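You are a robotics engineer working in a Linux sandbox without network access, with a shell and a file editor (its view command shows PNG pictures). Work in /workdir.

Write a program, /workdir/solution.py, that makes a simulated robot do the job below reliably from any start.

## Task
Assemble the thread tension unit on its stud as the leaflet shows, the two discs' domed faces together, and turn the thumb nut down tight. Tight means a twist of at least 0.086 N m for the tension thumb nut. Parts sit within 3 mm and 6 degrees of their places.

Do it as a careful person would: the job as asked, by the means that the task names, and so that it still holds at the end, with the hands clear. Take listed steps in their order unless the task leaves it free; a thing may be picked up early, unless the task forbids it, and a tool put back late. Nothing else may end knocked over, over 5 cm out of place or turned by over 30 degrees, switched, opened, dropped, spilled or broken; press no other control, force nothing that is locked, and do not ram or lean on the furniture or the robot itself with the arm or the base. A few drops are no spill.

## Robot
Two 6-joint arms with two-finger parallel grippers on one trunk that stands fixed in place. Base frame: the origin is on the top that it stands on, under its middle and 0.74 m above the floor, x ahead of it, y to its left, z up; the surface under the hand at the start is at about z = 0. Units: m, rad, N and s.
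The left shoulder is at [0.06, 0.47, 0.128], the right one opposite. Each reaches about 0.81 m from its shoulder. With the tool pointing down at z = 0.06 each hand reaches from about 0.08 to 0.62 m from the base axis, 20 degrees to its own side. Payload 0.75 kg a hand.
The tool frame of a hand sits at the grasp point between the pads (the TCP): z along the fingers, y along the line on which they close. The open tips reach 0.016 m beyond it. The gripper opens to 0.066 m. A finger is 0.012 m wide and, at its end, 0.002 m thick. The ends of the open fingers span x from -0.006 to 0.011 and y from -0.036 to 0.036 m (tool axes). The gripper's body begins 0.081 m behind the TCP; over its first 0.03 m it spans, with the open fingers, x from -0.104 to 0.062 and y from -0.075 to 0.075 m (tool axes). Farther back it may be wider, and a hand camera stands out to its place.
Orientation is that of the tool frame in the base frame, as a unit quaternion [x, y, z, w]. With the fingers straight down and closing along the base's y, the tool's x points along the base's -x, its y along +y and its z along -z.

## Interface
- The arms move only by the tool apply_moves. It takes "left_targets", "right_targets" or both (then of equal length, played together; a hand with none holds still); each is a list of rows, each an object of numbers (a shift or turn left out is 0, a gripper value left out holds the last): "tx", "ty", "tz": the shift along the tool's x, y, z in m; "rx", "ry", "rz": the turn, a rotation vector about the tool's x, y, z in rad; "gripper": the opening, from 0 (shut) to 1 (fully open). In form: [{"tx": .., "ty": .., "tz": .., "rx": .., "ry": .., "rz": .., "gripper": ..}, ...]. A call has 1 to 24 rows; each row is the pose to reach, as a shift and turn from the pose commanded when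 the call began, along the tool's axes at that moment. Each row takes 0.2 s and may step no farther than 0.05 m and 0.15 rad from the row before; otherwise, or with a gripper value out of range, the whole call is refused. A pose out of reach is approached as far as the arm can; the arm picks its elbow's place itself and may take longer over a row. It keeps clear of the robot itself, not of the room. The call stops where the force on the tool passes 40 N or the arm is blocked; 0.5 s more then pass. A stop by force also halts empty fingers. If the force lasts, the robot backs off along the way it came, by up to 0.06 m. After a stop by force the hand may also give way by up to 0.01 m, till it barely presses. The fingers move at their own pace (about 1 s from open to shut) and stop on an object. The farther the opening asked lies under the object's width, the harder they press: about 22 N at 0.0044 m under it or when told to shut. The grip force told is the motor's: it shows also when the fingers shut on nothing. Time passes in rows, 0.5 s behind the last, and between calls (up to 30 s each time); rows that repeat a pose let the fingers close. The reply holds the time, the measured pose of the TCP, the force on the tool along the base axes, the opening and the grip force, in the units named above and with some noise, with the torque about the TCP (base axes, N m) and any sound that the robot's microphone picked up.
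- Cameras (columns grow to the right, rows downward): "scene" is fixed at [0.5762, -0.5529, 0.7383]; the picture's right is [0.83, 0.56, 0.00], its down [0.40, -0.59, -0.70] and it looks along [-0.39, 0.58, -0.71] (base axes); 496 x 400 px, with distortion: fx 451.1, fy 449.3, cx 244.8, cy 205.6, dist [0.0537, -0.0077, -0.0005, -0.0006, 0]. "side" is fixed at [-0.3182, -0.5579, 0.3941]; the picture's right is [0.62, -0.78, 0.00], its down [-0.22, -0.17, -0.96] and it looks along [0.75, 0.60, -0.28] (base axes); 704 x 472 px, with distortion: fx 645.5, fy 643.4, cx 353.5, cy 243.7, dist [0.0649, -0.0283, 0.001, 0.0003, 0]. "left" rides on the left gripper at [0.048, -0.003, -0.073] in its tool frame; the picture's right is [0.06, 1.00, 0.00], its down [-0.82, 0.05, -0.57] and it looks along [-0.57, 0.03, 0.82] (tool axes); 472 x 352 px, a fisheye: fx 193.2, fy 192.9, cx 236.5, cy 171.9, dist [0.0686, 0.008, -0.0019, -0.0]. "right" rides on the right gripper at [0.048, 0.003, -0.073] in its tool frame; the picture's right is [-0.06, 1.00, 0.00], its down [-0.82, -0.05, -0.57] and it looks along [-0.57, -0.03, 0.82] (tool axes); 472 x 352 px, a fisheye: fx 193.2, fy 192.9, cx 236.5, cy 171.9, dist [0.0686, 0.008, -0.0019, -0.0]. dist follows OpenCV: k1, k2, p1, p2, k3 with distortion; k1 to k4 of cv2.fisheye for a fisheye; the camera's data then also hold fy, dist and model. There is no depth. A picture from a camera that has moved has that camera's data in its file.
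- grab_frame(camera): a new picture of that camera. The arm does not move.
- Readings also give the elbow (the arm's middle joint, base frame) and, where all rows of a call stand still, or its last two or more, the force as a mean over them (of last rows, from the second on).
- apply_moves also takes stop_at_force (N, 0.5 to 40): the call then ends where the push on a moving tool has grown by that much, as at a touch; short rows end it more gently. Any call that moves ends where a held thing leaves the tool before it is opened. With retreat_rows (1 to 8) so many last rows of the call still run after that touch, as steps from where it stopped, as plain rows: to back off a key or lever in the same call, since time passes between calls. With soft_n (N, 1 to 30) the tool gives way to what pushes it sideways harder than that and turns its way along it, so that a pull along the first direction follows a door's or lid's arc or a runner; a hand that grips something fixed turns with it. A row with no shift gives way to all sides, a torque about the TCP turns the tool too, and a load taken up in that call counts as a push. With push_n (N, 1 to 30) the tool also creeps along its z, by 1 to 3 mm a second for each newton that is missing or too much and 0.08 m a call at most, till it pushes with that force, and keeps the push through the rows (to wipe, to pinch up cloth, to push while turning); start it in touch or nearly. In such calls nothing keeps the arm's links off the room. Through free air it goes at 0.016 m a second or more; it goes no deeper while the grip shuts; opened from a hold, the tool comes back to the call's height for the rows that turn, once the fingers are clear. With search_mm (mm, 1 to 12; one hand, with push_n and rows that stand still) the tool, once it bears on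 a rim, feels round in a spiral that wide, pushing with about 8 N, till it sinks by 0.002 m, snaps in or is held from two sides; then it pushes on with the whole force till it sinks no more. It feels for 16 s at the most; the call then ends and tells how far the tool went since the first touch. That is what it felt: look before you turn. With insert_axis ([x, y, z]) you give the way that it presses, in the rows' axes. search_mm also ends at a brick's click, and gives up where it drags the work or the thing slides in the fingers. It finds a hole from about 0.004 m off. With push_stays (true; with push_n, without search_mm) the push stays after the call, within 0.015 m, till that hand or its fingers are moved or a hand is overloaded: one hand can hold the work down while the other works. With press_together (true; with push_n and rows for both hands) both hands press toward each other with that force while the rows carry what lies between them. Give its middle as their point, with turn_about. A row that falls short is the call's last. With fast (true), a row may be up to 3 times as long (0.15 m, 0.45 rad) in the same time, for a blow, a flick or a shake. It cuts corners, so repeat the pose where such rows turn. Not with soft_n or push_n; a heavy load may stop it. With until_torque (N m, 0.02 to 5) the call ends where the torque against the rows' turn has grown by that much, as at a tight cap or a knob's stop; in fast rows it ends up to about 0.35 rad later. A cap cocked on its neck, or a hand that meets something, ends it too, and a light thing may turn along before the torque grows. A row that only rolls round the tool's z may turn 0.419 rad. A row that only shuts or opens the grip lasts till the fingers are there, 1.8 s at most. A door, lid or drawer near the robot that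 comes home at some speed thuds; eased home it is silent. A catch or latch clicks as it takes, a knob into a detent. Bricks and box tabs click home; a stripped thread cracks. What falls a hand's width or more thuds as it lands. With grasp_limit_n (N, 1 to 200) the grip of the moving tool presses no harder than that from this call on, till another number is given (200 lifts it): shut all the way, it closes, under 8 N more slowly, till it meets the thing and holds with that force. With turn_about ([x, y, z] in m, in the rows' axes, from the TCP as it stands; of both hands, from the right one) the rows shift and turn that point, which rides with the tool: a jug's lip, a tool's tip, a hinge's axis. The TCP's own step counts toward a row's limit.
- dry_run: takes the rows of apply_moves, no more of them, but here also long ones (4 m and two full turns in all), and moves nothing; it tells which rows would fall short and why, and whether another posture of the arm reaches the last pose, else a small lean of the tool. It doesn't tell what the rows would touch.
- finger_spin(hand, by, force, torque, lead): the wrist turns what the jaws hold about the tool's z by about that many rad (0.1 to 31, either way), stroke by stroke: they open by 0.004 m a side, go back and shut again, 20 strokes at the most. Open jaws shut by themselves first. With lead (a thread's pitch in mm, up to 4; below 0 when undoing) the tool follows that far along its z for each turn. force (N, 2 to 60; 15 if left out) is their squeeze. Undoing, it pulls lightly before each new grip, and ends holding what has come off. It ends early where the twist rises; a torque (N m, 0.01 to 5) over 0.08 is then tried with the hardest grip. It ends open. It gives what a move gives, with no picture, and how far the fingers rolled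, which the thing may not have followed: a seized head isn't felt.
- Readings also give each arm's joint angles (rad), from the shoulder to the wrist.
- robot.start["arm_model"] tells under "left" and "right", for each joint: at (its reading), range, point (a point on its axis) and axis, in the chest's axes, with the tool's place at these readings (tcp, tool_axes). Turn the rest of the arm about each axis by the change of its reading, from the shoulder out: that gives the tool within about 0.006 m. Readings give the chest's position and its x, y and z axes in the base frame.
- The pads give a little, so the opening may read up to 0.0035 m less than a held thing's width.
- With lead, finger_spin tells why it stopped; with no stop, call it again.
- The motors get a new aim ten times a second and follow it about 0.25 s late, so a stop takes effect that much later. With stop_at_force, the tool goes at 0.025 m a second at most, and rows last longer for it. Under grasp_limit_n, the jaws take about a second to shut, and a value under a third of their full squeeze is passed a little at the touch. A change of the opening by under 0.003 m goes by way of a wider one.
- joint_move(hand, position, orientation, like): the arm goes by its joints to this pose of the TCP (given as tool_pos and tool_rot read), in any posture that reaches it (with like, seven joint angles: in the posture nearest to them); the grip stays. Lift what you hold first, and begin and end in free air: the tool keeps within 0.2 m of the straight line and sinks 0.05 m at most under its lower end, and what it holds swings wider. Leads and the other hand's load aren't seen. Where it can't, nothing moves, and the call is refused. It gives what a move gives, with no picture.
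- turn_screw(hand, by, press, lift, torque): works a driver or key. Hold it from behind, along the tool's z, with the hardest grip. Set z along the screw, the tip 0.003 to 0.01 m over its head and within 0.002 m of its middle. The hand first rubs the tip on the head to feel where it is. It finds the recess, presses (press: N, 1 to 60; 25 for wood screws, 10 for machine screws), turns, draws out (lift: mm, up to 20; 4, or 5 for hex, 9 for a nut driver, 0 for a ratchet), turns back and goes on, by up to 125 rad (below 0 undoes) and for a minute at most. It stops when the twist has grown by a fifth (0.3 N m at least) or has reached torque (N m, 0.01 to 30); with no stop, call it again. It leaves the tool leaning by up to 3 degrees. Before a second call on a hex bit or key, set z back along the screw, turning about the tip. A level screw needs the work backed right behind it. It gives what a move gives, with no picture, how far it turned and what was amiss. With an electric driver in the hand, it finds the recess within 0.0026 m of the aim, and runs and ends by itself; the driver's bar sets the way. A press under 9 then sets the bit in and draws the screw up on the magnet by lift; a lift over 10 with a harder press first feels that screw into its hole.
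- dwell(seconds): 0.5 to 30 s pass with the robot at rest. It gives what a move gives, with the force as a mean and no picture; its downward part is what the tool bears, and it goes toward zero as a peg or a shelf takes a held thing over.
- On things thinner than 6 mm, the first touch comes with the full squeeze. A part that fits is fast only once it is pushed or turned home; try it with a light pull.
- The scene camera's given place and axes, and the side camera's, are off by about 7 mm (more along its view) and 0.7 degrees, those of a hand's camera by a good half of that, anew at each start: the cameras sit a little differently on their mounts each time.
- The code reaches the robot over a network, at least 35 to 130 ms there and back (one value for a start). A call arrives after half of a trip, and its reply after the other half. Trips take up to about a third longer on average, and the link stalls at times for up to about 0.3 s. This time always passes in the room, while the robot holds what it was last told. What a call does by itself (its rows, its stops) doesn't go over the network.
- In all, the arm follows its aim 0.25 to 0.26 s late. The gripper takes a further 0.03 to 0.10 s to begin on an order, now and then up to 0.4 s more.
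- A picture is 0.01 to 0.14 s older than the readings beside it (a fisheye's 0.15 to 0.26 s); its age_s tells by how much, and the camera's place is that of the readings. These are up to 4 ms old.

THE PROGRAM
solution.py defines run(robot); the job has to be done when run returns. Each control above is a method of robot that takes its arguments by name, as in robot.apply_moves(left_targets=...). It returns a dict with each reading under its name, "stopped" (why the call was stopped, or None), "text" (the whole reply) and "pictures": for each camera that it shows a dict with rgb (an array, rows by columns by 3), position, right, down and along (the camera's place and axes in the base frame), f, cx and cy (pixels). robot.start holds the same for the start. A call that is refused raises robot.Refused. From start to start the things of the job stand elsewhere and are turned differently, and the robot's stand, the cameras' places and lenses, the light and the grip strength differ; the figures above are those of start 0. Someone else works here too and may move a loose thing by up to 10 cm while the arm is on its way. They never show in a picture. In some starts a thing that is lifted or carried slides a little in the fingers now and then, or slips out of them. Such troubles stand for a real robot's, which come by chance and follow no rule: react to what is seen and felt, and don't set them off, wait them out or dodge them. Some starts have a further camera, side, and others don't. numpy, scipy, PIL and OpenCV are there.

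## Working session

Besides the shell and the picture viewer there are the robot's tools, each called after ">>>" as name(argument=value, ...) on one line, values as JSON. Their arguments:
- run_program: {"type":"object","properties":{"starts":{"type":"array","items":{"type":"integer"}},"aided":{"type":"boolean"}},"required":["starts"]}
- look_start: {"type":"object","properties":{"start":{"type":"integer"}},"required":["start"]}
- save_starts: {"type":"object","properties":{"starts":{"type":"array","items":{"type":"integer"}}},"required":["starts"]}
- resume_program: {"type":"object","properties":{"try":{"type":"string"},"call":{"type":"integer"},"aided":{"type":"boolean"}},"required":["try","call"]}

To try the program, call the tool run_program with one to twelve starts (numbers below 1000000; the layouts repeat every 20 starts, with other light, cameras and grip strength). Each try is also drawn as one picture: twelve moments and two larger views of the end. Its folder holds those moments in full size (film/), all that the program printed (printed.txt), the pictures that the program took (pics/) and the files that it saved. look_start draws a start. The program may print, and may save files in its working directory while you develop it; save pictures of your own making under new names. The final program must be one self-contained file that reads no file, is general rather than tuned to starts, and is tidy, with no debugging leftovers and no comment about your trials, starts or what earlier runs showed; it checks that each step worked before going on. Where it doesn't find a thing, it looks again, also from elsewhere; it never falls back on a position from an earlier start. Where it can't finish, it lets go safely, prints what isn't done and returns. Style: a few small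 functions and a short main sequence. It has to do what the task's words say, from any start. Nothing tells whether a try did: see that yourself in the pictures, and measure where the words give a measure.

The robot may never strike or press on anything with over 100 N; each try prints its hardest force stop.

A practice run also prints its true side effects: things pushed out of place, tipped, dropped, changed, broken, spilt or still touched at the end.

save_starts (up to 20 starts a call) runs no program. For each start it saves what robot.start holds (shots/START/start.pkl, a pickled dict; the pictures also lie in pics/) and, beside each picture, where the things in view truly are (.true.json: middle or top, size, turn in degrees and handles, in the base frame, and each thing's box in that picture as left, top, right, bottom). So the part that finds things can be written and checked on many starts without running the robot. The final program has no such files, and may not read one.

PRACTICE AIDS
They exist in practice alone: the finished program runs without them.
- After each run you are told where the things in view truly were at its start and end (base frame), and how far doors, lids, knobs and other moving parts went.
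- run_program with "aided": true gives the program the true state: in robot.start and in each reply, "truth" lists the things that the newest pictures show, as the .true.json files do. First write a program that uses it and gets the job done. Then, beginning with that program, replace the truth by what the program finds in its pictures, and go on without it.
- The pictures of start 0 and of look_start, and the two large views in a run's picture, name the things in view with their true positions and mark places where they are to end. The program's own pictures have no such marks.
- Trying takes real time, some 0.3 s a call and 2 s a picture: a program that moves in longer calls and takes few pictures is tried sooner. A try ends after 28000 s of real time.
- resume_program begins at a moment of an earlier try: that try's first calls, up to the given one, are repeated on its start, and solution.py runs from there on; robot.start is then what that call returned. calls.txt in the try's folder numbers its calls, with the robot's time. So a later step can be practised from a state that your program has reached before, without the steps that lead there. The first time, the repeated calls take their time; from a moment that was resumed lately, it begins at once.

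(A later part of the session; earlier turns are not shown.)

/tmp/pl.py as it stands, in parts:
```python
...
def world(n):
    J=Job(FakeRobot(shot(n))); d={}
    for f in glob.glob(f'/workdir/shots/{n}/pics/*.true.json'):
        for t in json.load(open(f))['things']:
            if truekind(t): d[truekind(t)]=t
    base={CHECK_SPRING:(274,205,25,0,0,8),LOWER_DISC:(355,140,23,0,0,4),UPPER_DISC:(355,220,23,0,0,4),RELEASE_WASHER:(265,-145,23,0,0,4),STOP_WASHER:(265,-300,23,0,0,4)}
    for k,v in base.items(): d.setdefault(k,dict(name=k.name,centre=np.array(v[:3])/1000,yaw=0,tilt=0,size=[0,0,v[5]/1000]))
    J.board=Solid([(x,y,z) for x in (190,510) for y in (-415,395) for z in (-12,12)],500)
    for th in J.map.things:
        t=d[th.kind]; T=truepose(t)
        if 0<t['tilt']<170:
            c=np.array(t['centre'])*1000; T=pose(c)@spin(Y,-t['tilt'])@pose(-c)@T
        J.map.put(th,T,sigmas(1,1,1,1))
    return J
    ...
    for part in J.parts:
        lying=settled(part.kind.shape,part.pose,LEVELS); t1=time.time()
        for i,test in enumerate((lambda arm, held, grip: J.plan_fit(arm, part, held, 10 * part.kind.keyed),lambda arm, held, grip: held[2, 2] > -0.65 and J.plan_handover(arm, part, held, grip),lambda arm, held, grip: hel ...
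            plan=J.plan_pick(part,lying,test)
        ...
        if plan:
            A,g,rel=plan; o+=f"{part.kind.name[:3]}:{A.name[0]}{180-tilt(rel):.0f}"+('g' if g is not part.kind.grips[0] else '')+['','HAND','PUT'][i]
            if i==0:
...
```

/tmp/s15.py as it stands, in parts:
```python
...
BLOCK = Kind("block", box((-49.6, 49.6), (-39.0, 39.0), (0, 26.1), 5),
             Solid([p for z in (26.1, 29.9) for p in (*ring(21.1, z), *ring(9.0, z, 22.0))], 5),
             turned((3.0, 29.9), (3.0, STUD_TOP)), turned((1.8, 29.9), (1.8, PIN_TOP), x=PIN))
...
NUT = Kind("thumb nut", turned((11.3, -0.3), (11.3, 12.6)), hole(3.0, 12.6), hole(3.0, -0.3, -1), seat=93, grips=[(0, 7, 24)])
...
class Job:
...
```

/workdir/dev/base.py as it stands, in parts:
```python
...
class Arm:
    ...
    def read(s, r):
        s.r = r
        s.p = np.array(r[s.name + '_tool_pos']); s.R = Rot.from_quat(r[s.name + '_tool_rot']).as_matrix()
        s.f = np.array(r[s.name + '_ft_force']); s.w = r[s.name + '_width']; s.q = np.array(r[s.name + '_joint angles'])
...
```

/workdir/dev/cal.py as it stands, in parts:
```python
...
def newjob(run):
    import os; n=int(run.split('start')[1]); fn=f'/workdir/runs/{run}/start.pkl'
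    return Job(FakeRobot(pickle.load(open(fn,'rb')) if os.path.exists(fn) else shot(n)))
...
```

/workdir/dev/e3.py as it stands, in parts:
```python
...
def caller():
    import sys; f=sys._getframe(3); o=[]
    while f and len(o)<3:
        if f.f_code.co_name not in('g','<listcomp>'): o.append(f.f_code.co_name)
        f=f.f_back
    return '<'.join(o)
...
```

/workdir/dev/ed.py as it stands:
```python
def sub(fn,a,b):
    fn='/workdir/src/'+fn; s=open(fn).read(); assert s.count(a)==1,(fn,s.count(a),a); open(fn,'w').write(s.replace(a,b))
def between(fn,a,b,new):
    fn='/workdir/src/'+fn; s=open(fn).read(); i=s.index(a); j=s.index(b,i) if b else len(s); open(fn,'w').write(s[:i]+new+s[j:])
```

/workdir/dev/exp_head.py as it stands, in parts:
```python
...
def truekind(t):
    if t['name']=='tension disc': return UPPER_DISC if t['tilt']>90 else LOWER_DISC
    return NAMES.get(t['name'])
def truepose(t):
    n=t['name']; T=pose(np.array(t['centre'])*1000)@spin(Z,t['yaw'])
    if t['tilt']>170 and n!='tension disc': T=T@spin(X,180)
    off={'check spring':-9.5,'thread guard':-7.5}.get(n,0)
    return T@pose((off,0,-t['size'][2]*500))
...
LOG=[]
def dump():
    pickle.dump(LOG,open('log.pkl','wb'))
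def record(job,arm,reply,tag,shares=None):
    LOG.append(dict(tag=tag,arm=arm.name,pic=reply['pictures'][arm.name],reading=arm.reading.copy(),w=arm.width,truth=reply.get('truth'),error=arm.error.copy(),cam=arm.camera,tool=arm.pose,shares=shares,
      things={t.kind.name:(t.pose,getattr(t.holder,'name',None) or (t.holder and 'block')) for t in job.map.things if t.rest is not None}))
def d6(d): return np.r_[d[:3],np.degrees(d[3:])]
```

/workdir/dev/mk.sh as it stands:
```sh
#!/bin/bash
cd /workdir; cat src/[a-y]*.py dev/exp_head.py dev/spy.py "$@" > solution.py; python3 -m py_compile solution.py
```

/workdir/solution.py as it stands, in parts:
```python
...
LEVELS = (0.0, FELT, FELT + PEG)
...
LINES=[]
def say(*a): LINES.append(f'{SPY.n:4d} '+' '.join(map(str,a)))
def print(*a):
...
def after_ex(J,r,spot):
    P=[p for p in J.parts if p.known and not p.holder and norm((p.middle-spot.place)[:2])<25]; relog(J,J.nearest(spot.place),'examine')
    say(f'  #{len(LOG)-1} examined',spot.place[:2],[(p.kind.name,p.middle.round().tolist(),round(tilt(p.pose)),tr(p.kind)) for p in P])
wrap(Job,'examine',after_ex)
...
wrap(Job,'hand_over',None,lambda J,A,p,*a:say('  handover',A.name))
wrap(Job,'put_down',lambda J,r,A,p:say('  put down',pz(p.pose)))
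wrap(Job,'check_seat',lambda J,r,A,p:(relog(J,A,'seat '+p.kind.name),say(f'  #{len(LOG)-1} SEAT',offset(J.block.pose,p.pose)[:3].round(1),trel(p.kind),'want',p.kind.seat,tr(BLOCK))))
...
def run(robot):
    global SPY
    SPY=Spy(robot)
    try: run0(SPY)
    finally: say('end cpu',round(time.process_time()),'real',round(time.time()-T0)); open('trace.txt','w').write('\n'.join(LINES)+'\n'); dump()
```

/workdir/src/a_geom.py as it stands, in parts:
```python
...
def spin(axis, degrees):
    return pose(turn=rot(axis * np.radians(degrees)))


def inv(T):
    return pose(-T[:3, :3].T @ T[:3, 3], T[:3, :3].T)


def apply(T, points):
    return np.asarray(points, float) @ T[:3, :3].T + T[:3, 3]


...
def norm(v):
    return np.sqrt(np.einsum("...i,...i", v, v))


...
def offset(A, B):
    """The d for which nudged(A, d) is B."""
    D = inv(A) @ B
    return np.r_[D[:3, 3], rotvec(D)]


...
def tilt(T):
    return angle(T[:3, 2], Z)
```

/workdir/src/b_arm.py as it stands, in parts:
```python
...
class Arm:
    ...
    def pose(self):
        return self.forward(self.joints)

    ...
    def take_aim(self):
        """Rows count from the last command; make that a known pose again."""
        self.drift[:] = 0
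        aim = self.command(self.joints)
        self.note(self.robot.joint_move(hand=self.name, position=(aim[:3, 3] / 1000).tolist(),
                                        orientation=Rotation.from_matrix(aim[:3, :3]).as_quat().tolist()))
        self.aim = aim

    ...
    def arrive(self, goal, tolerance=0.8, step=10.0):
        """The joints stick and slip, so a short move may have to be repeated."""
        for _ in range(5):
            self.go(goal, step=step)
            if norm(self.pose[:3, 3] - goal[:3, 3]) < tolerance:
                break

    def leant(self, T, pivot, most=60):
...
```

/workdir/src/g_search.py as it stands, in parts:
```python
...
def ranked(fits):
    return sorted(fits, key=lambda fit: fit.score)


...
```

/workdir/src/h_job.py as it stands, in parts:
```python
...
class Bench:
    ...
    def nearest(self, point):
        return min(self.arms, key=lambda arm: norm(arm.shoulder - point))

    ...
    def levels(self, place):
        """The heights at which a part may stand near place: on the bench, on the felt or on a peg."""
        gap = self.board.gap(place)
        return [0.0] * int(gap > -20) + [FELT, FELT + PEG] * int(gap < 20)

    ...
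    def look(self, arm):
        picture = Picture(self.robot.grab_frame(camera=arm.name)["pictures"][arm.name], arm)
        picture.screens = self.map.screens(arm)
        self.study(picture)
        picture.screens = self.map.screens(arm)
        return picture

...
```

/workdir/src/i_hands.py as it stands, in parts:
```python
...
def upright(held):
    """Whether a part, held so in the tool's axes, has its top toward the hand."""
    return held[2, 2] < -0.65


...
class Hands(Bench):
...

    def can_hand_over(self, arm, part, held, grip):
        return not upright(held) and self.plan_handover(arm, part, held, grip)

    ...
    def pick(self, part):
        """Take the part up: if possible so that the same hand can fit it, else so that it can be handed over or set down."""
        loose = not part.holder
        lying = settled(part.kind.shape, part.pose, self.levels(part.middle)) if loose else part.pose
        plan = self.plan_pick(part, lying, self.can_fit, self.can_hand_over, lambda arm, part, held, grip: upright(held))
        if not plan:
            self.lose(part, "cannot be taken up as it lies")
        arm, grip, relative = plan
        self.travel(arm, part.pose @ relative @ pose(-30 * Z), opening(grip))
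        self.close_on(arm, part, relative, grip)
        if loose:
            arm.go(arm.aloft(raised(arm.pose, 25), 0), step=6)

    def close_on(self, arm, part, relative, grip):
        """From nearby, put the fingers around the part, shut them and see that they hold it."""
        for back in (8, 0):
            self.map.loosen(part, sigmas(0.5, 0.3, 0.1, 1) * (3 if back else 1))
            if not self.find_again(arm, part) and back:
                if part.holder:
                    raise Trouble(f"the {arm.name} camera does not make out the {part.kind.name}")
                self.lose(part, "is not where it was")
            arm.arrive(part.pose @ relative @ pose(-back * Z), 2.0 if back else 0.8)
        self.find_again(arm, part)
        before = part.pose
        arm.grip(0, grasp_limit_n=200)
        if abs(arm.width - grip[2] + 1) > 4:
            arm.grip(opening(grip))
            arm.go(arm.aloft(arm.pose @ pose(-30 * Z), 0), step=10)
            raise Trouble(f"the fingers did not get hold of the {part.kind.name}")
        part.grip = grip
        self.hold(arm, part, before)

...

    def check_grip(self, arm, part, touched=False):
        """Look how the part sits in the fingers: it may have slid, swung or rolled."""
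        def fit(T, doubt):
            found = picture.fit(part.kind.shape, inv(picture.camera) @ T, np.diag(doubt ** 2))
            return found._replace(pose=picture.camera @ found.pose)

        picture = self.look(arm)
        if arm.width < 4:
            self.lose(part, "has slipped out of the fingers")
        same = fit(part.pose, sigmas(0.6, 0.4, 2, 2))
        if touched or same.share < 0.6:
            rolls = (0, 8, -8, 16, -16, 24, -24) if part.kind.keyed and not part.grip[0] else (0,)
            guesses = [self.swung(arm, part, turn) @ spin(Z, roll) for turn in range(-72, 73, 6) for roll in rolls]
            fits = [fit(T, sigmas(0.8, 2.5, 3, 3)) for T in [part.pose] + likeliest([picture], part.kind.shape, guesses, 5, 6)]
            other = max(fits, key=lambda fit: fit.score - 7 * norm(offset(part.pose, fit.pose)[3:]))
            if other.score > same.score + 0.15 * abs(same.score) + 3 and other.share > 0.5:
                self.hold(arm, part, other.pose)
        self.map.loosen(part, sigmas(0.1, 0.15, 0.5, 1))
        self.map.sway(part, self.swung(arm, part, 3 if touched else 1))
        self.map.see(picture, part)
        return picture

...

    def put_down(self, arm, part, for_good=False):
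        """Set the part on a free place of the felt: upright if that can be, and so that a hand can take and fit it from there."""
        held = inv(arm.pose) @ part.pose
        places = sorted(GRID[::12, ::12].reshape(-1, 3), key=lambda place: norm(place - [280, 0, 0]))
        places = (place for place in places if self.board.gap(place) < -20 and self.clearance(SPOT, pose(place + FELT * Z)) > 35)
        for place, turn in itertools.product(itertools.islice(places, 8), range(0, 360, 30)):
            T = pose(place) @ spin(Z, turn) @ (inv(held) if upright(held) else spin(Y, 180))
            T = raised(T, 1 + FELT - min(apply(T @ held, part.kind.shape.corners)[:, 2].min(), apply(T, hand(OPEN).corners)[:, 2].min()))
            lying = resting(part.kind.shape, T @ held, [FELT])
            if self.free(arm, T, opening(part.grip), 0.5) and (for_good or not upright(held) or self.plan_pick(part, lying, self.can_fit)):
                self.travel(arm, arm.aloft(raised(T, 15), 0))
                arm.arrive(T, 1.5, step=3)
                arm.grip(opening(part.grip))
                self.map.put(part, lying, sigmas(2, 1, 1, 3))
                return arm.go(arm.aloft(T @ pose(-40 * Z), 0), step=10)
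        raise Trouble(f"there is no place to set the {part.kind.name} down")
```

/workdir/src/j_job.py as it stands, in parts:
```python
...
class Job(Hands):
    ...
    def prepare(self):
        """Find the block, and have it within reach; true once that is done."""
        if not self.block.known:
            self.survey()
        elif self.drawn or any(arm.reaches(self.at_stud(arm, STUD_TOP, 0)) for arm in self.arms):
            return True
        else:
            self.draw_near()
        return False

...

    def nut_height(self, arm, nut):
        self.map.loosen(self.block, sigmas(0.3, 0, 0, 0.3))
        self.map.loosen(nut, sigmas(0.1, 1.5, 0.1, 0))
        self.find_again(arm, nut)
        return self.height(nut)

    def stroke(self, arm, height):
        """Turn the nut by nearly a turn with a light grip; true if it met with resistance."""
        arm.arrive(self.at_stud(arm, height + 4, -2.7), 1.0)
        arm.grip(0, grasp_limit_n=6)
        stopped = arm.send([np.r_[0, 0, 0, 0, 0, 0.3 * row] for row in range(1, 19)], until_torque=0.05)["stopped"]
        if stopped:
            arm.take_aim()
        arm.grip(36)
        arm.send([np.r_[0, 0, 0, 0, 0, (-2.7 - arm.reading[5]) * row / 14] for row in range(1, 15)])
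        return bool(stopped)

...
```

```bash
cd /workdir; python3 - <<'E'
exec(open('/workdir/dev/ed.py').read())
sub('b_arm.py','''            if norm(self.pose[:3, 3] - goal[:3, 3]) < tolerance:
                break
''','''            miss = norm(self.pose[:3, 3] - goal[:3, 3])
            if miss < tolerance:
                break
            if miss > 3.5:
                self.aim = None
''')
E
cat > dev/spy.py <<'E'

# instrumentation
TRUTH={}; T0=time.time()
def wrap(cls,name,after=None,before=None):
    f=getattr(cls,name)
    def g(self,*a,**k):
        if before: before(self,*a)
        r=f(self,*a,**k)
        if after: after(self,r,*a)
        return r
    setattr(cls,name,g)
class Spy:
    def __init__(s,robot): s.r=robot; s.start=robot.start; s.Refused=robot.Refused; s.n=0
    def __getattr__(s,n):
        f=getattr(s.r,n)
        def g(**k):
            s.n+=1; r=f(**k)
            if n=='grab_frame':
                s.last=r; discs=[]
                for t in r.get('truth') or []:
                    if t['name']=='tension disc': discs.append(t)
                    elif truekind(t): TRUTH[truekind(t)]=t
                for t in discs: TRUTH[truekind(t)]=t
            elif r.get('stopped'):
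                if 'until_torque' not in k: say('   STOP',r['stopped'][:110])
            else:
                x=[l for l in r['text'].split('\n') if l.strip() and not l.startswith(('time:','left_','right_','chest ','Picture','picture'))]
                if x and n!='joint_move': say('   TEXT',' | '.join(x)[:200])
            return r
        return g
SPY=None
LINES=[]
def say(*a): LINES.append(f'{SPY.n:4d} '+' '.join(map(str,a)))
def print(*a):
    import builtins; say('!!',*a); builtins.print(SPY.n,*[str(x)[:90] for x in a])
def L(v,n=0): return str((np.round(v,n) if n else np.round(v).astype(int)).tolist()).replace(' ','')
def tr(k):
    t=TRUTH.get(k); return '' if not t else f"T{L(np.array(t['centre'])*1000)} y{t['yaw']:.0f} t{t['tilt']}"
def trel(k):
    t,b=TRUTH.get(k),TRUTH.get(BLOCK)
    if not t or not b: return ''
    B=pose(np.array(b['centre'])*1000)@spin(Z,b['yaw'])@pose((0,0,-52))
    return f"Trel{L(apply(inv(B),truepose(t)[:3,3]))} t{t['tilt']}"+(f" y{(t['yaw']-b['yaw']+180)%360-180:.0f}" if k.keyed else '')
def caller(n=3):
    import sys; f=sys._getframe(3); o=[]
    while f and len(o)<n:
        if f.f_code.co_name not in('g','<listcomp>','look_at','find_again'): o.append(f.f_code.co_name)
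        f=f.f_back
    return '<'.join(o)
def yaw(T): return np.degrees(np.arctan2(T[1,0],T[0,0]))
def pz(T): return f'{L(T[:3,3])} y{yaw(T):.0f} t{tilt(T):.0f}'
def relog(J,A,tag):
    LOG[-1].update(tag=tag,cam=A.camera,tool=A.pose,things={t.kind.name:(t.pose,getattr(t.holder,'name',None) or (t.holder and 'block')) for t in J.map.things if t.known})
wrap(Job,'look',lambda J,p,A:(record(J,A,J.robot.last,caller(),{t.kind.name:f and round(float(f.share),2) for t,f in p.seen.items()}),LOG[-1].update(n=SPY.n)))
SEEN=[None]
wrap(Map,'see',lambda M,f,p,t:SEEN.__setitem__(0,f))
def after_check(J,p,A,part,*a):
    relog(J,A,part.kind.name[:8]+' '+caller()); h=inv(A.pose)@part.pose; f=SEEN[0]
    o=f'   #{len(LOG)-1} {caller().split("<")[0]:6s} {L(h[:3,3],1)} sw{np.degrees(np.arctan2(h[0,2],-h[2,2])):.0f} s{f.share*100 if f else 0:.0f}'
    if J.block.known and norm(offset(J.block.pose,part.pose)[:2])<30:
        R=inv(J.block.pose)@part.pose; o+=f' rel{L(R[:3,3],1)} t{tilt(R):.0f}'+(f' y{yaw(R):.0f} ' if part.kind.keyed else ' ')+trel(part.kind)
    else: o+=f' w{A.width:.1f} at t{tilt(part.pose):.0f} '+tr(part.kind)
    say(o)
wrap(Job,'check_grip',after_check)
def after_go(A,r,*goals):
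    m=A.pose[:3,3]-goals[-1][:3,3]
    if norm(m)>5: say('      miss',A.name,L(m),caller(2),'q',L(A.reading,1))
wrap(Arm,'go',after_go)
wrap(Arm,'wiggle',lambda A,r,*a:LINES.__setitem__(-1,LINES[-1]+f' ~{A.force[2]:.0f}'))
wrap(Job,'survey',lambda J,r:say('survey:',len(J.spots),'spots; block',pz(J.block.pose),tr(BLOCK),'cpu',round(time.process_time())))
wrap(Job,'draw_near',lambda J,r:say('drawn',J.block.known and pz(J.block.pose),tr(BLOCK)))
EX=[]
explain0=explain
def explain(ps,kind,place,levels,flat):
    f=explain0(ps,kind,place,levels,flat); EX.append((f.score,f'{kind.name[:5]}{"" if flat else "/"} {f.score:.0f} {f.share:.2f}')); return f
def after_ex(J,r,spot):
    P=[p for p in J.parts if p.known and not p.holder and norm((p.middle-spot.place)[:2])<25]; relog(J,J.nearest(spot.place),'examine')
    say(f'  #{len(LOG)-1} exam',L(spot.place[:2]),*[f'{p.kind.name} {L(p.middle)} t{tilt(p.pose):.0f} {tr(p.kind)}' for p in P],'|',*[e[1]+';' for e in sorted(EX)[::-1][:2]]); EX.clear()
wrap(Job,'examine',after_ex)
wrap(Job,'persist',None,lambda J,s,*p:say('==',p[0].kind.name if p else '','cpu',round(time.process_time()),'real',round(time.time()-T0)))
wrap(Job,'close_on',lambda J,r,A,p,rel,g:LINES.__setitem__(-1,LINES[-1]+f' > #{len(LOG)-1} w{A.width:.1f}'),lambda J,A,p,rel,g:say(f'  pick {A.name} x{g[0]} lean {180-tilt(rel):.0f} turn {yaw(rel@spin(Y,180)):.0f} tool t{180-tilt(A.pose):.0f}'))
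wrap(Job,'hand_over',None,lambda J,A,p,*a:say('  handover',A.name))
wrap(Job,'put_down',lambda J,r,A,p,*a:say('  put down',pz(p.pose)))
FA=[]
fit_all0=fit_all
def fit_all(*a):
    f=fit_all0(*a); FA.append(f); del FA[:-5]; return f
seated0=Job.seated
def seated(J,A,p):
    try: return seated0(J,A,p)
    finally:
        relog(J,A,'seat '+p.kind.name); s,b=FA[0],ranked(FA[1:])[-1]
        if J.block.known: say(f'  #{len(LOG)-1} SEAT {s.score:.0f} {s.share:.2f} best {b.score:.0f} {b.share:.2f}',pz(inv(J.block.pose)@b.pose),trel(p.kind),'want',p.kind.seat,tr(BLOCK))
Job.seated=seated
wrap(Job,'nut_height',lambda J,r,A,p:(relog(J,A,'nut'),say(f'  #{len(LOG)-1} nut z {r:.1f} s{SEEN[0].share*100 if SEEN[0] else 0:.0f}',trel(NUT),tr(BLOCK))))
wrap(Job,'stroke',lambda J,r,A,h:r and say('  stop'))
wrap(Job,'wrench',lambda J,r,A:say('  twist',round(r,3)))
run0=run
def run(robot):
    global SPY
    SPY=Spy(robot); pickle.dump(robot.start,open('start.pkl','wb'))
    try: run0(SPY)
    finally: say('end cpu',round(time.process_time()),'real',round(time.time()-T0)); open('trace.txt','w').write('\n'.join(LINES)+'\n'); dump()
E
sed -i 's/for t in job.map.things if t.rest is not None/for t in job.map.things if t.known/' dev/exp_head.py
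python3 - <<'E'
s=open('/workdir/dev/pl.py').read()
s=s.replace("for z in (-12,12)","for z in (-99,99)").replace("part.pose,LEVELS)","part.pose,J.levels(part.middle))")
a=s.index("enumerate((lambda"); b=s.index(":\n            plan=")
s=s[:a]+"enumerate((J.can_fit,J.can_hand_over,lambda arm, part, held, grip: upright(held)))"+s[b:]
s=s.replace("""o+=f"{part.kind.name[:3]}:{A.name[0]}{180-tilt(rel):.0f}\"""","""o+=f"{part.kind.name[:3]}:{A.name[0]}{180-tilt(rel):.0f}"+(f"y{np.degrees(np.arctan2(-rel[0,1],rel[1,1])):.0f}" if part.kind.keyed else '')""")
open('/workdir/dev/pl.py','w').write(s)
E
dev/mk.sh; export OMP_NUM_THREADS=1; (python3 dev/pl.py 0 1 2 3 4 5 6 7 8 9 > /tmp/a 2>&1 & python3 dev/pl.py 10 11 12 13 14 15 16 17 18 19 > /tmp/b 2>&1; wait); cat /tmp/a /tmp/b
```

```text
0: spr:l10+4 che:l0y180/t2+4 thr:l0y-0+4 low:l10+9 upp:l10+7 rel:r0+8 bee:r0+5 sto:r0+8 num:r0+4 thu:r0+2 
1: spr:l0+4 che:l0y180+4 thr:r0y0/t6+4 low:l0+9 upp:l0+6 rel:r0+8 bee:r0+3 sto:r0+8 num:r0+4 thu:r0+2 
2: spr:l0+4 che:l0y-150+4 thr:l20y-150g/t2+6 low:l0+9 upp:l0+6 rel:r0+8 bee:r0+5 sto:r0+8 num:r0+4 thu:r0+2 
3: spr:l0+4 che:l0y180+4 thr:l10y0+2 low:l0+9 upp:l0+6 rel:r20+9 bee:l0+5 sto:r20+9 num:r20+4 thu:r20+4 
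4: spr:l0+4 che:l0y180+4 thr:l0y0/t6+4 low:l0+9 upp:l0+6 rel:r10+8 bee:r10+5 sto:r10+8 num:r10+4 thu:r10+3 
5: DRAG spr:l0+4 che:l0y180+4 thr:l0y-0/t6+4 low:l0+9 upp:l0+6 rel:r20+9 bee:l180HAND sto:r20+9 num:r20+4 thu:r20+4 
6: DRAG spr:r130HAND che:l0y180+4 thr:l0y0/t6+4 low:l0+9 upp:l0+6 rel:r20+9 bee:l0+5 sto:r20+9 num:r20+4 thu:l0+3 
7: spr:l0+4 che:l0y180+4 thr:l0y0+4 low:l0+9 upp:l0+6 rel:r0+8 bee:r0+3 sto:r0+8 num:r0+4 thu:r0+2 
8: spr:l0+4 che:l0y180+4 thr:l0y0+4 low:l0+9 upp:l0+6 rel:r0+8 bee:r0+5 sto:r0+8 num:r0+4 thu:r10+2 
9: spr:l0+4 che:l0y180+4 thr:l0y0+4 low:l0+9 upp:l0+6 rel:r10+8 bee:r10+5 sto:r10+8 num:r10+4 thu:r10+3 
10: spr:r0+4 che:l0y180+4 thr:l0y0+4 low:l0+9 upp:l0+6 rel:r0+8 bee:r0+5 sto:r0+8 num:r0+4 thu:r30+2 
11: spr:l40+24 che:l0y180PUT(3s) thr:r10y0+4 low:l40+16 upp:l40+9 rel:r0+8 bee:r0+5 sto:r0+8 num:r0+4 thu:r10+3 
12: spr:l0+4 che:l0y180+4 thr:l0y-0+4 low:l0+9 upp:l0+6 rel:r0+8 bee:r0+5 sto:r0+8 num:r0+4 thu:r0+3 
13: spr:r0+4 che:l0y180/t10+4 thr:l0y-0+4 low:l10+9 upp:l10+7 rel:r0+8 bee:r0+5 sto:r0+8 num:r0+4 thu:r0+2 
14: spr:l0+4 che:l0y-150+4 thr:l0y0/t4+4 low:l0+9 upp:l0+6 rel:r20+9 bee:r20+5 sto:r20+9 num:r20+4 thu:r20+4 
15: DRAG spr:l0+4 che:l0y180+4 thr:l30y-0+4 low:l0+9 upp:l0+6 rel:r10+8 bee:r10+5 sto:r10+8 num:r10+4 thu:r10+3 
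16: spr:l0+4 che:l0y180+4 thr:l0y-0+4 low:l0+9 upp:l0+6 rel:r0+8 bee:l0+5 sto:r0+8 num:r0+4 thu:l0+2 
17: spr:l10+4 che:l0y180/t6+4 thr:l10y-0/t4+2 low:l10+9 upp:l10+7 rel:r0+8 bee:r0+5 sto:r0+8 num:r0+4 thu:r0+3 
18: spr:l30+4 che:l20y180/t10+5 thr:l20y180g/t10+6 low:l30+11 upp:l30+8 rel:r0+8 bee:r0+5 sto:r0+8 num:r0+4 thu:r0+2 
19: spr:r0+2 che:l0y180+4 thr:l0y-0+4 low:l0+9 upp:l0+6 rel:r0+8 bee:r0+5 sto:r0+8 num:r0+4 thu:r0+3 
```

>>> run_program(starts=[12,5,2,11], aided=true)

```text
start 12: the program ran to its end; ended at 1328 s after 663 calls; force stops 0; side effects: none; picture: runs/022_start12/film.png
truly, at the start (base frame, m): tension stud block middle [0.256, 0.031, 0.064], turned 88.0 degrees; spring barrel middle [0.383, 0.014, 0.021], turned 122.0 degrees; check spring middle [0.274, 0.205, 0.025], turned 0.0 degrees; thread guard middle [0.41, 0.288, 0.019], turned -124.0 degrees; tension disc middle [0.355, 0.14, 0.023], turned -90.0 degrees; tension disc middle [0.355, 0.22, 0.023], turned -90.0 degrees; release washer middle [0.265, -0.145, 0.023], turned -90.0 degrees; beehive spring middle [0.353, -0.24, 0.019], turned 136.0 degrees; stop washer middle [0.265, -0.3, 0.023], turned -90.0 degrees; numbered dial middle [0.355, -0.16, 0.018], turned -90.0 degrees; tension thumb nut middle [0.371, -0.04, 0.019], turned 105.0 degrees; tension unit board middle [0.35, -0.01, 0.014], turned -90.0 degrees; tension unit leaflet middle [0.614, -0.01, 0.133], turned -90.0 degrees; red t-shirt middle [0.315, 0.525, 0.036]; cream mending basket middle [0.31, 0.524, 0.03], turned -90.0 degrees
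truly, at the end (base frame, m): tension stud block middle [0.254, 0.033, 0.064], turned 85.0 degrees; spring barrel middle [0.253, 0.033, 0.052], turned 88.0 degrees; check spring middle [0.254, 0.042, 0.057], turned 85.0 degrees; thread guard middle [0.254, 0.04, 0.067], turned 86.0 degrees; tension disc middle [0.254, 0.033, 0.065], turned -135.0 degrees; tension disc middle [0.254, 0.033, 0.069], turned -135.0 degrees; release washer middle [0.254, 0.033, 0.073], turned -63.0 degrees; beehive spring middle [0.254, 0.033, 0.082], turned -167.0 degrees; stop washer middle [0.254, 0.033, 0.091], turned -54.0 degrees; numbered dial middle [0.253, 0.033, 0.099], turned -54.0 degrees; tension thumb nut middle [0.254, 0.033, 0.112], turned 104.0 degrees; red t-shirt middle [0.315, 0.525, 0.036]; blue shorts middle [0.296, -0.545, 0.031]; cream mending basket middle [0.31, 0.524, 0.03], turned -90.0 degrees; grey mending basket middle [0.31, -0.544, 0.03], turned -90.0 degrees; folded red t-shirt middle [0.065, 0.7, 0.031], turned -89.0 degrees
660 The tension unit is assembled and the thumb nut is tight.

start 5: the program ran to its end; ended at 1688 s after 834 calls; force stops 0; side effects: none; picture: runs/022_start5/film.png
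truly, at the start (base frame, m): tension stud block middle [0.449, 0.012, 0.064], turned -94.0 degrees; spring barrel middle [0.213, 0.188, 0.021], turned -152.0 degrees; check spring middle [0.274, 0.205, 0.025], turned 0.0 degrees; thread guard middle [0.2, 0.322, 0.019], turned -61.0 degrees; tension disc middle [0.355, 0.14, 0.023], turned -90.0 degrees; tension disc middle [0.355, 0.22, 0.023], turned -90.0 degrees; release washer middle [0.265, -0.145, 0.023], turned -90.0 degrees; beehive spring middle [0.165, 0.063, 0.007], turned 130.0 degrees; stop washer middle [0.265, -0.3, 0.023], turned -90.0 degrees; numbered dial middle [0.355, -0.16, 0.018], turned -90.0 degrees; tension thumb nut middle [0.436, -0.142, 0.019], turned -86.0 degrees; tension unit board middle [0.35, -0.01, 0.014], turned -90.0 degrees; tension unit leaflet middle [0.609, 0.077, 0.133], turned -90.0 degrees; blue shorts middle [0.296, -0.545, 0.031]
truly, at the end (base frame, m): tension stud block middle [0.422, 0.049, 0.064], turned -101.0 degrees; spring barrel middle [0.422, 0.049, 0.052], turned 166.0 degrees; check spring middle [0.42, 0.039, 0.057], turned -102.0 degrees; thread guard middle [0.42, 0.042, 0.067], turned -102.0 degrees; tension disc middle [0.422, 0.049, 0.065], turned -151.0 degrees; tension disc middle [0.422, 0.049, 0.069], turned -140.0 degrees; release washer middle [0.422, 0.049, 0.073], turned 102.0 degrees; beehive spring middle [0.422, 0.049, 0.082], turned 147.0 degrees; numbered dial middle [0.423, 0.049, 0.099], turned 151.0 degrees; tension thumb nut middle [0.422, 0.049, 0.112], turned 83.0 degrees; red t-shirt middle [0.315, 0.525, 0.036]; blue shorts middle [0.296, -0.545, 0.031]; cream mending basket middle [0.31, 0.524, 0.03], turned -90.0 degrees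; grey mending basket middle [0.31, -0.544, 0.03], turned -90.0 degrees; folded red t-shirt middle [0.065, 0.7, 0.031], turned -89.0 degrees; folded red t-shirt middle [0.075, 0.704, 0.01], turned -91.0 degrees
831 The tension unit is assembled and the thumb nut is tight.

start 2: the program ran to its end; ended at 738 s after 385 calls; force stops 0; side effects: none; picture: runs/022_start2/film.png
truly, at the start (base frame, m): tension stud block middle [0.268, 0.015, 0.064], turned -79.0 degrees; spring barrel middle [0.42, 0.147, 0.021], turned -115.0 degrees; check spring middle [0.274, 0.205, 0.025], turned 0.0 degrees; thread guard middle [0.237, 0.355, 0.019], turned -163.0 degrees; tension disc middle [0.355, 0.14, 0.023], turned -90.0 degrees; tension disc middle [0.355, 0.22, 0.023], turned -90.0 degrees; release washer middle [0.265, -0.145, 0.023], turned -90.0 degrees; beehive spring middle [0.356, -0.118, 0.019], turned -92.0 degrees; stop washer middle [0.265, -0.3, 0.023], turned -90.0 degrees; numbered dial middle [0.355, -0.16, 0.018], turned -90.0 degrees; tension thumb nut middle [0.396, -0.008, 0.019], turned 76.0 degrees; tension unit board middle [0.35, -0.01, 0.014], turned -90.0 degrees; tension unit leaflet middle [0.616, 0.001, 0.133], turned -90.0 degrees; red t-shirt middle [0.315, 0.526, 0.036]; cream mending basket middle [0.31, 0.524, 0.03], turned -90.0 degrees
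truly, at the end (base frame, m): tension stud block middle [0.268, 0.015, 0.064], turned -79.0 degrees; spring barrel middle [0.268, 0.015, 0.052], turned -145.0 degrees; check spring middle [0.27, 0.006, 0.057], turned -79.0 degrees; thread guard middle [0.261, 0.383, 0.019], turned -127.0 degrees; tension disc middle [0.355, 0.14, 0.023], turned -90.0 degrees; tension disc middle [0.355, 0.22, 0.023], turned -90.0 degrees; release washer middle [0.265, -0.145, 0.023], turned -90.0 degrees; beehive spring middle [0.356, -0.118, 0.019], turned -92.0 degrees; stop washer middle [0.265, -0.3, 0.023], turned -90.0 degrees; numbered dial middle [0.355, -0.16, 0.018], turned -90.0 degrees; tension thumb nut middle [0.396, -0.008, 0.019], turned 76.0 degrees; red t-shirt middle [0.315, 0.53, 0.036]; blue shorts middle [0.296, -0.545, 0.031]; cream mending basket middle [0.31, 0.529, 0.03], turned -91.0 degrees; grey mending basket middle [0.31, -0.544, 0.03], turned -90.0 degrees; folded red t-shirt middle [0.065, 0.7, 0.031], turned -89.0 degrees
167 Trying again: the check spring has swung too far in the fingers.
265 Trying again: the fingers did not get hold of the thread guard.
274 Trying again: the fingers did not get hold of the thread guard.
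276 Trying again: the thread guard is not where it was.
331 Trying again: the fingers did not get hold of the thread guard.
344 Trying again: the fingers did not get hold of the thread guard.
357 Trying again: the fingers did not get hold of the thread guard.
370 Trying again: the fingers did not get hold of the thread guard.
383 Giving up, as the fingers did not get hold of the thread guard. Not done: thread guard, lo

start 11: the program ran to its end; ended at 2567 s after 1018 calls; force stops 0; side effects: none; picture: runs/022_start11/film.png
truly, at the start (base frame, m): tension stud block middle [0.208, -0.216, 0.064], turned 8.0 degrees; spring barrel middle [0.381, 0.307, 0.021], turned -112.0 degrees; check spring middle [0.274, 0.205, 0.025], turned 0.0 degrees; thread guard middle [0.112, 0.052, 0.007], turned -34.0 degrees; tension disc middle [0.355, 0.14, 0.023], turned -90.0 degrees; tension disc middle [0.355, 0.22, 0.023], turned -90.0 degrees; release washer middle [0.265, -0.145, 0.023], turned -90.0 degrees; beehive spring middle [0.416, -0.237, 0.019], turned -60.0 degrees; stop washer middle [0.265, -0.3, 0.023], turned -90.0 degrees; numbered dial middle [0.355, -0.16, 0.018], turned -90.0 degrees; tension thumb nut middle [0.327, 0.072, 0.019], turned 163.0 degrees; tension unit board middle [0.35, -0.01, 0.014], turned -90.0 degrees; tension unit leaflet middle [0.611, 0.013, 0.133], turned -89.0 degrees; blue shorts middle [0.296, -0.545, 0.031]; grey mending basket middle [0.31, -0.544, 0.03], turned -90.0 degrees
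truly, at the end (base frame, m): tension stud block middle [0.208, -0.218, 0.064], turned 5.0 degrees; spring barrel middle [0.208, -0.218, 0.052], turned 81.0 degrees; check spring middle [0.217, -0.217, 0.057], turned 6.0 degrees; thread guard middle [0.215, -0.218, 0.067], turned 5.0 degrees; tension disc middle [0.208, -0.218, 0.065], turned 114.0 degrees; tension disc middle [0.208, -0.218, 0.069], turned 109.0 degrees; release washer middle [0.208, -0.218, 0.073], turned -142.0 degrees; beehive spring middle [0.209, -0.217, 0.082], turned -93.0 degrees; stop washer middle [0.208, -0.218, 0.091], turned -126.0 degrees; numbered dial middle [0.208, -0.218, 0.099], turned -127.0 degrees; tension thumb nut middle [0.208, -0.218, 0.112], turned 140.0 degrees; red t-shirt middle [0.319, 0.534, 0.036]; blue shorts middle [0.296, -0.545, 0.031]; cream mending basket middle [0.313, 0.533, 0.03], turned -91.0 degrees; grey mending basket middle [0.31, -0.544, 0.03], turned -90.0 degrees; folded red t-shirt middle [0.065, 0.7, 0.031], turned -89.0 degrees
88 Trying again: the left arm was stopped: stopped in row 7 (left hand): the held thing left 
89 Trying again: the spring barrel has slipped out of the fingers.
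621 Trying again: the beehive spring is not in sight.
776 Trying again: the left arm was stopped: stopped in row 6 (left hand): the held thing left 
777 Trying again: the beehive spring has slipped out of the fingers.
1015 The tension unit is assembled and the thumb nut is tight.
```

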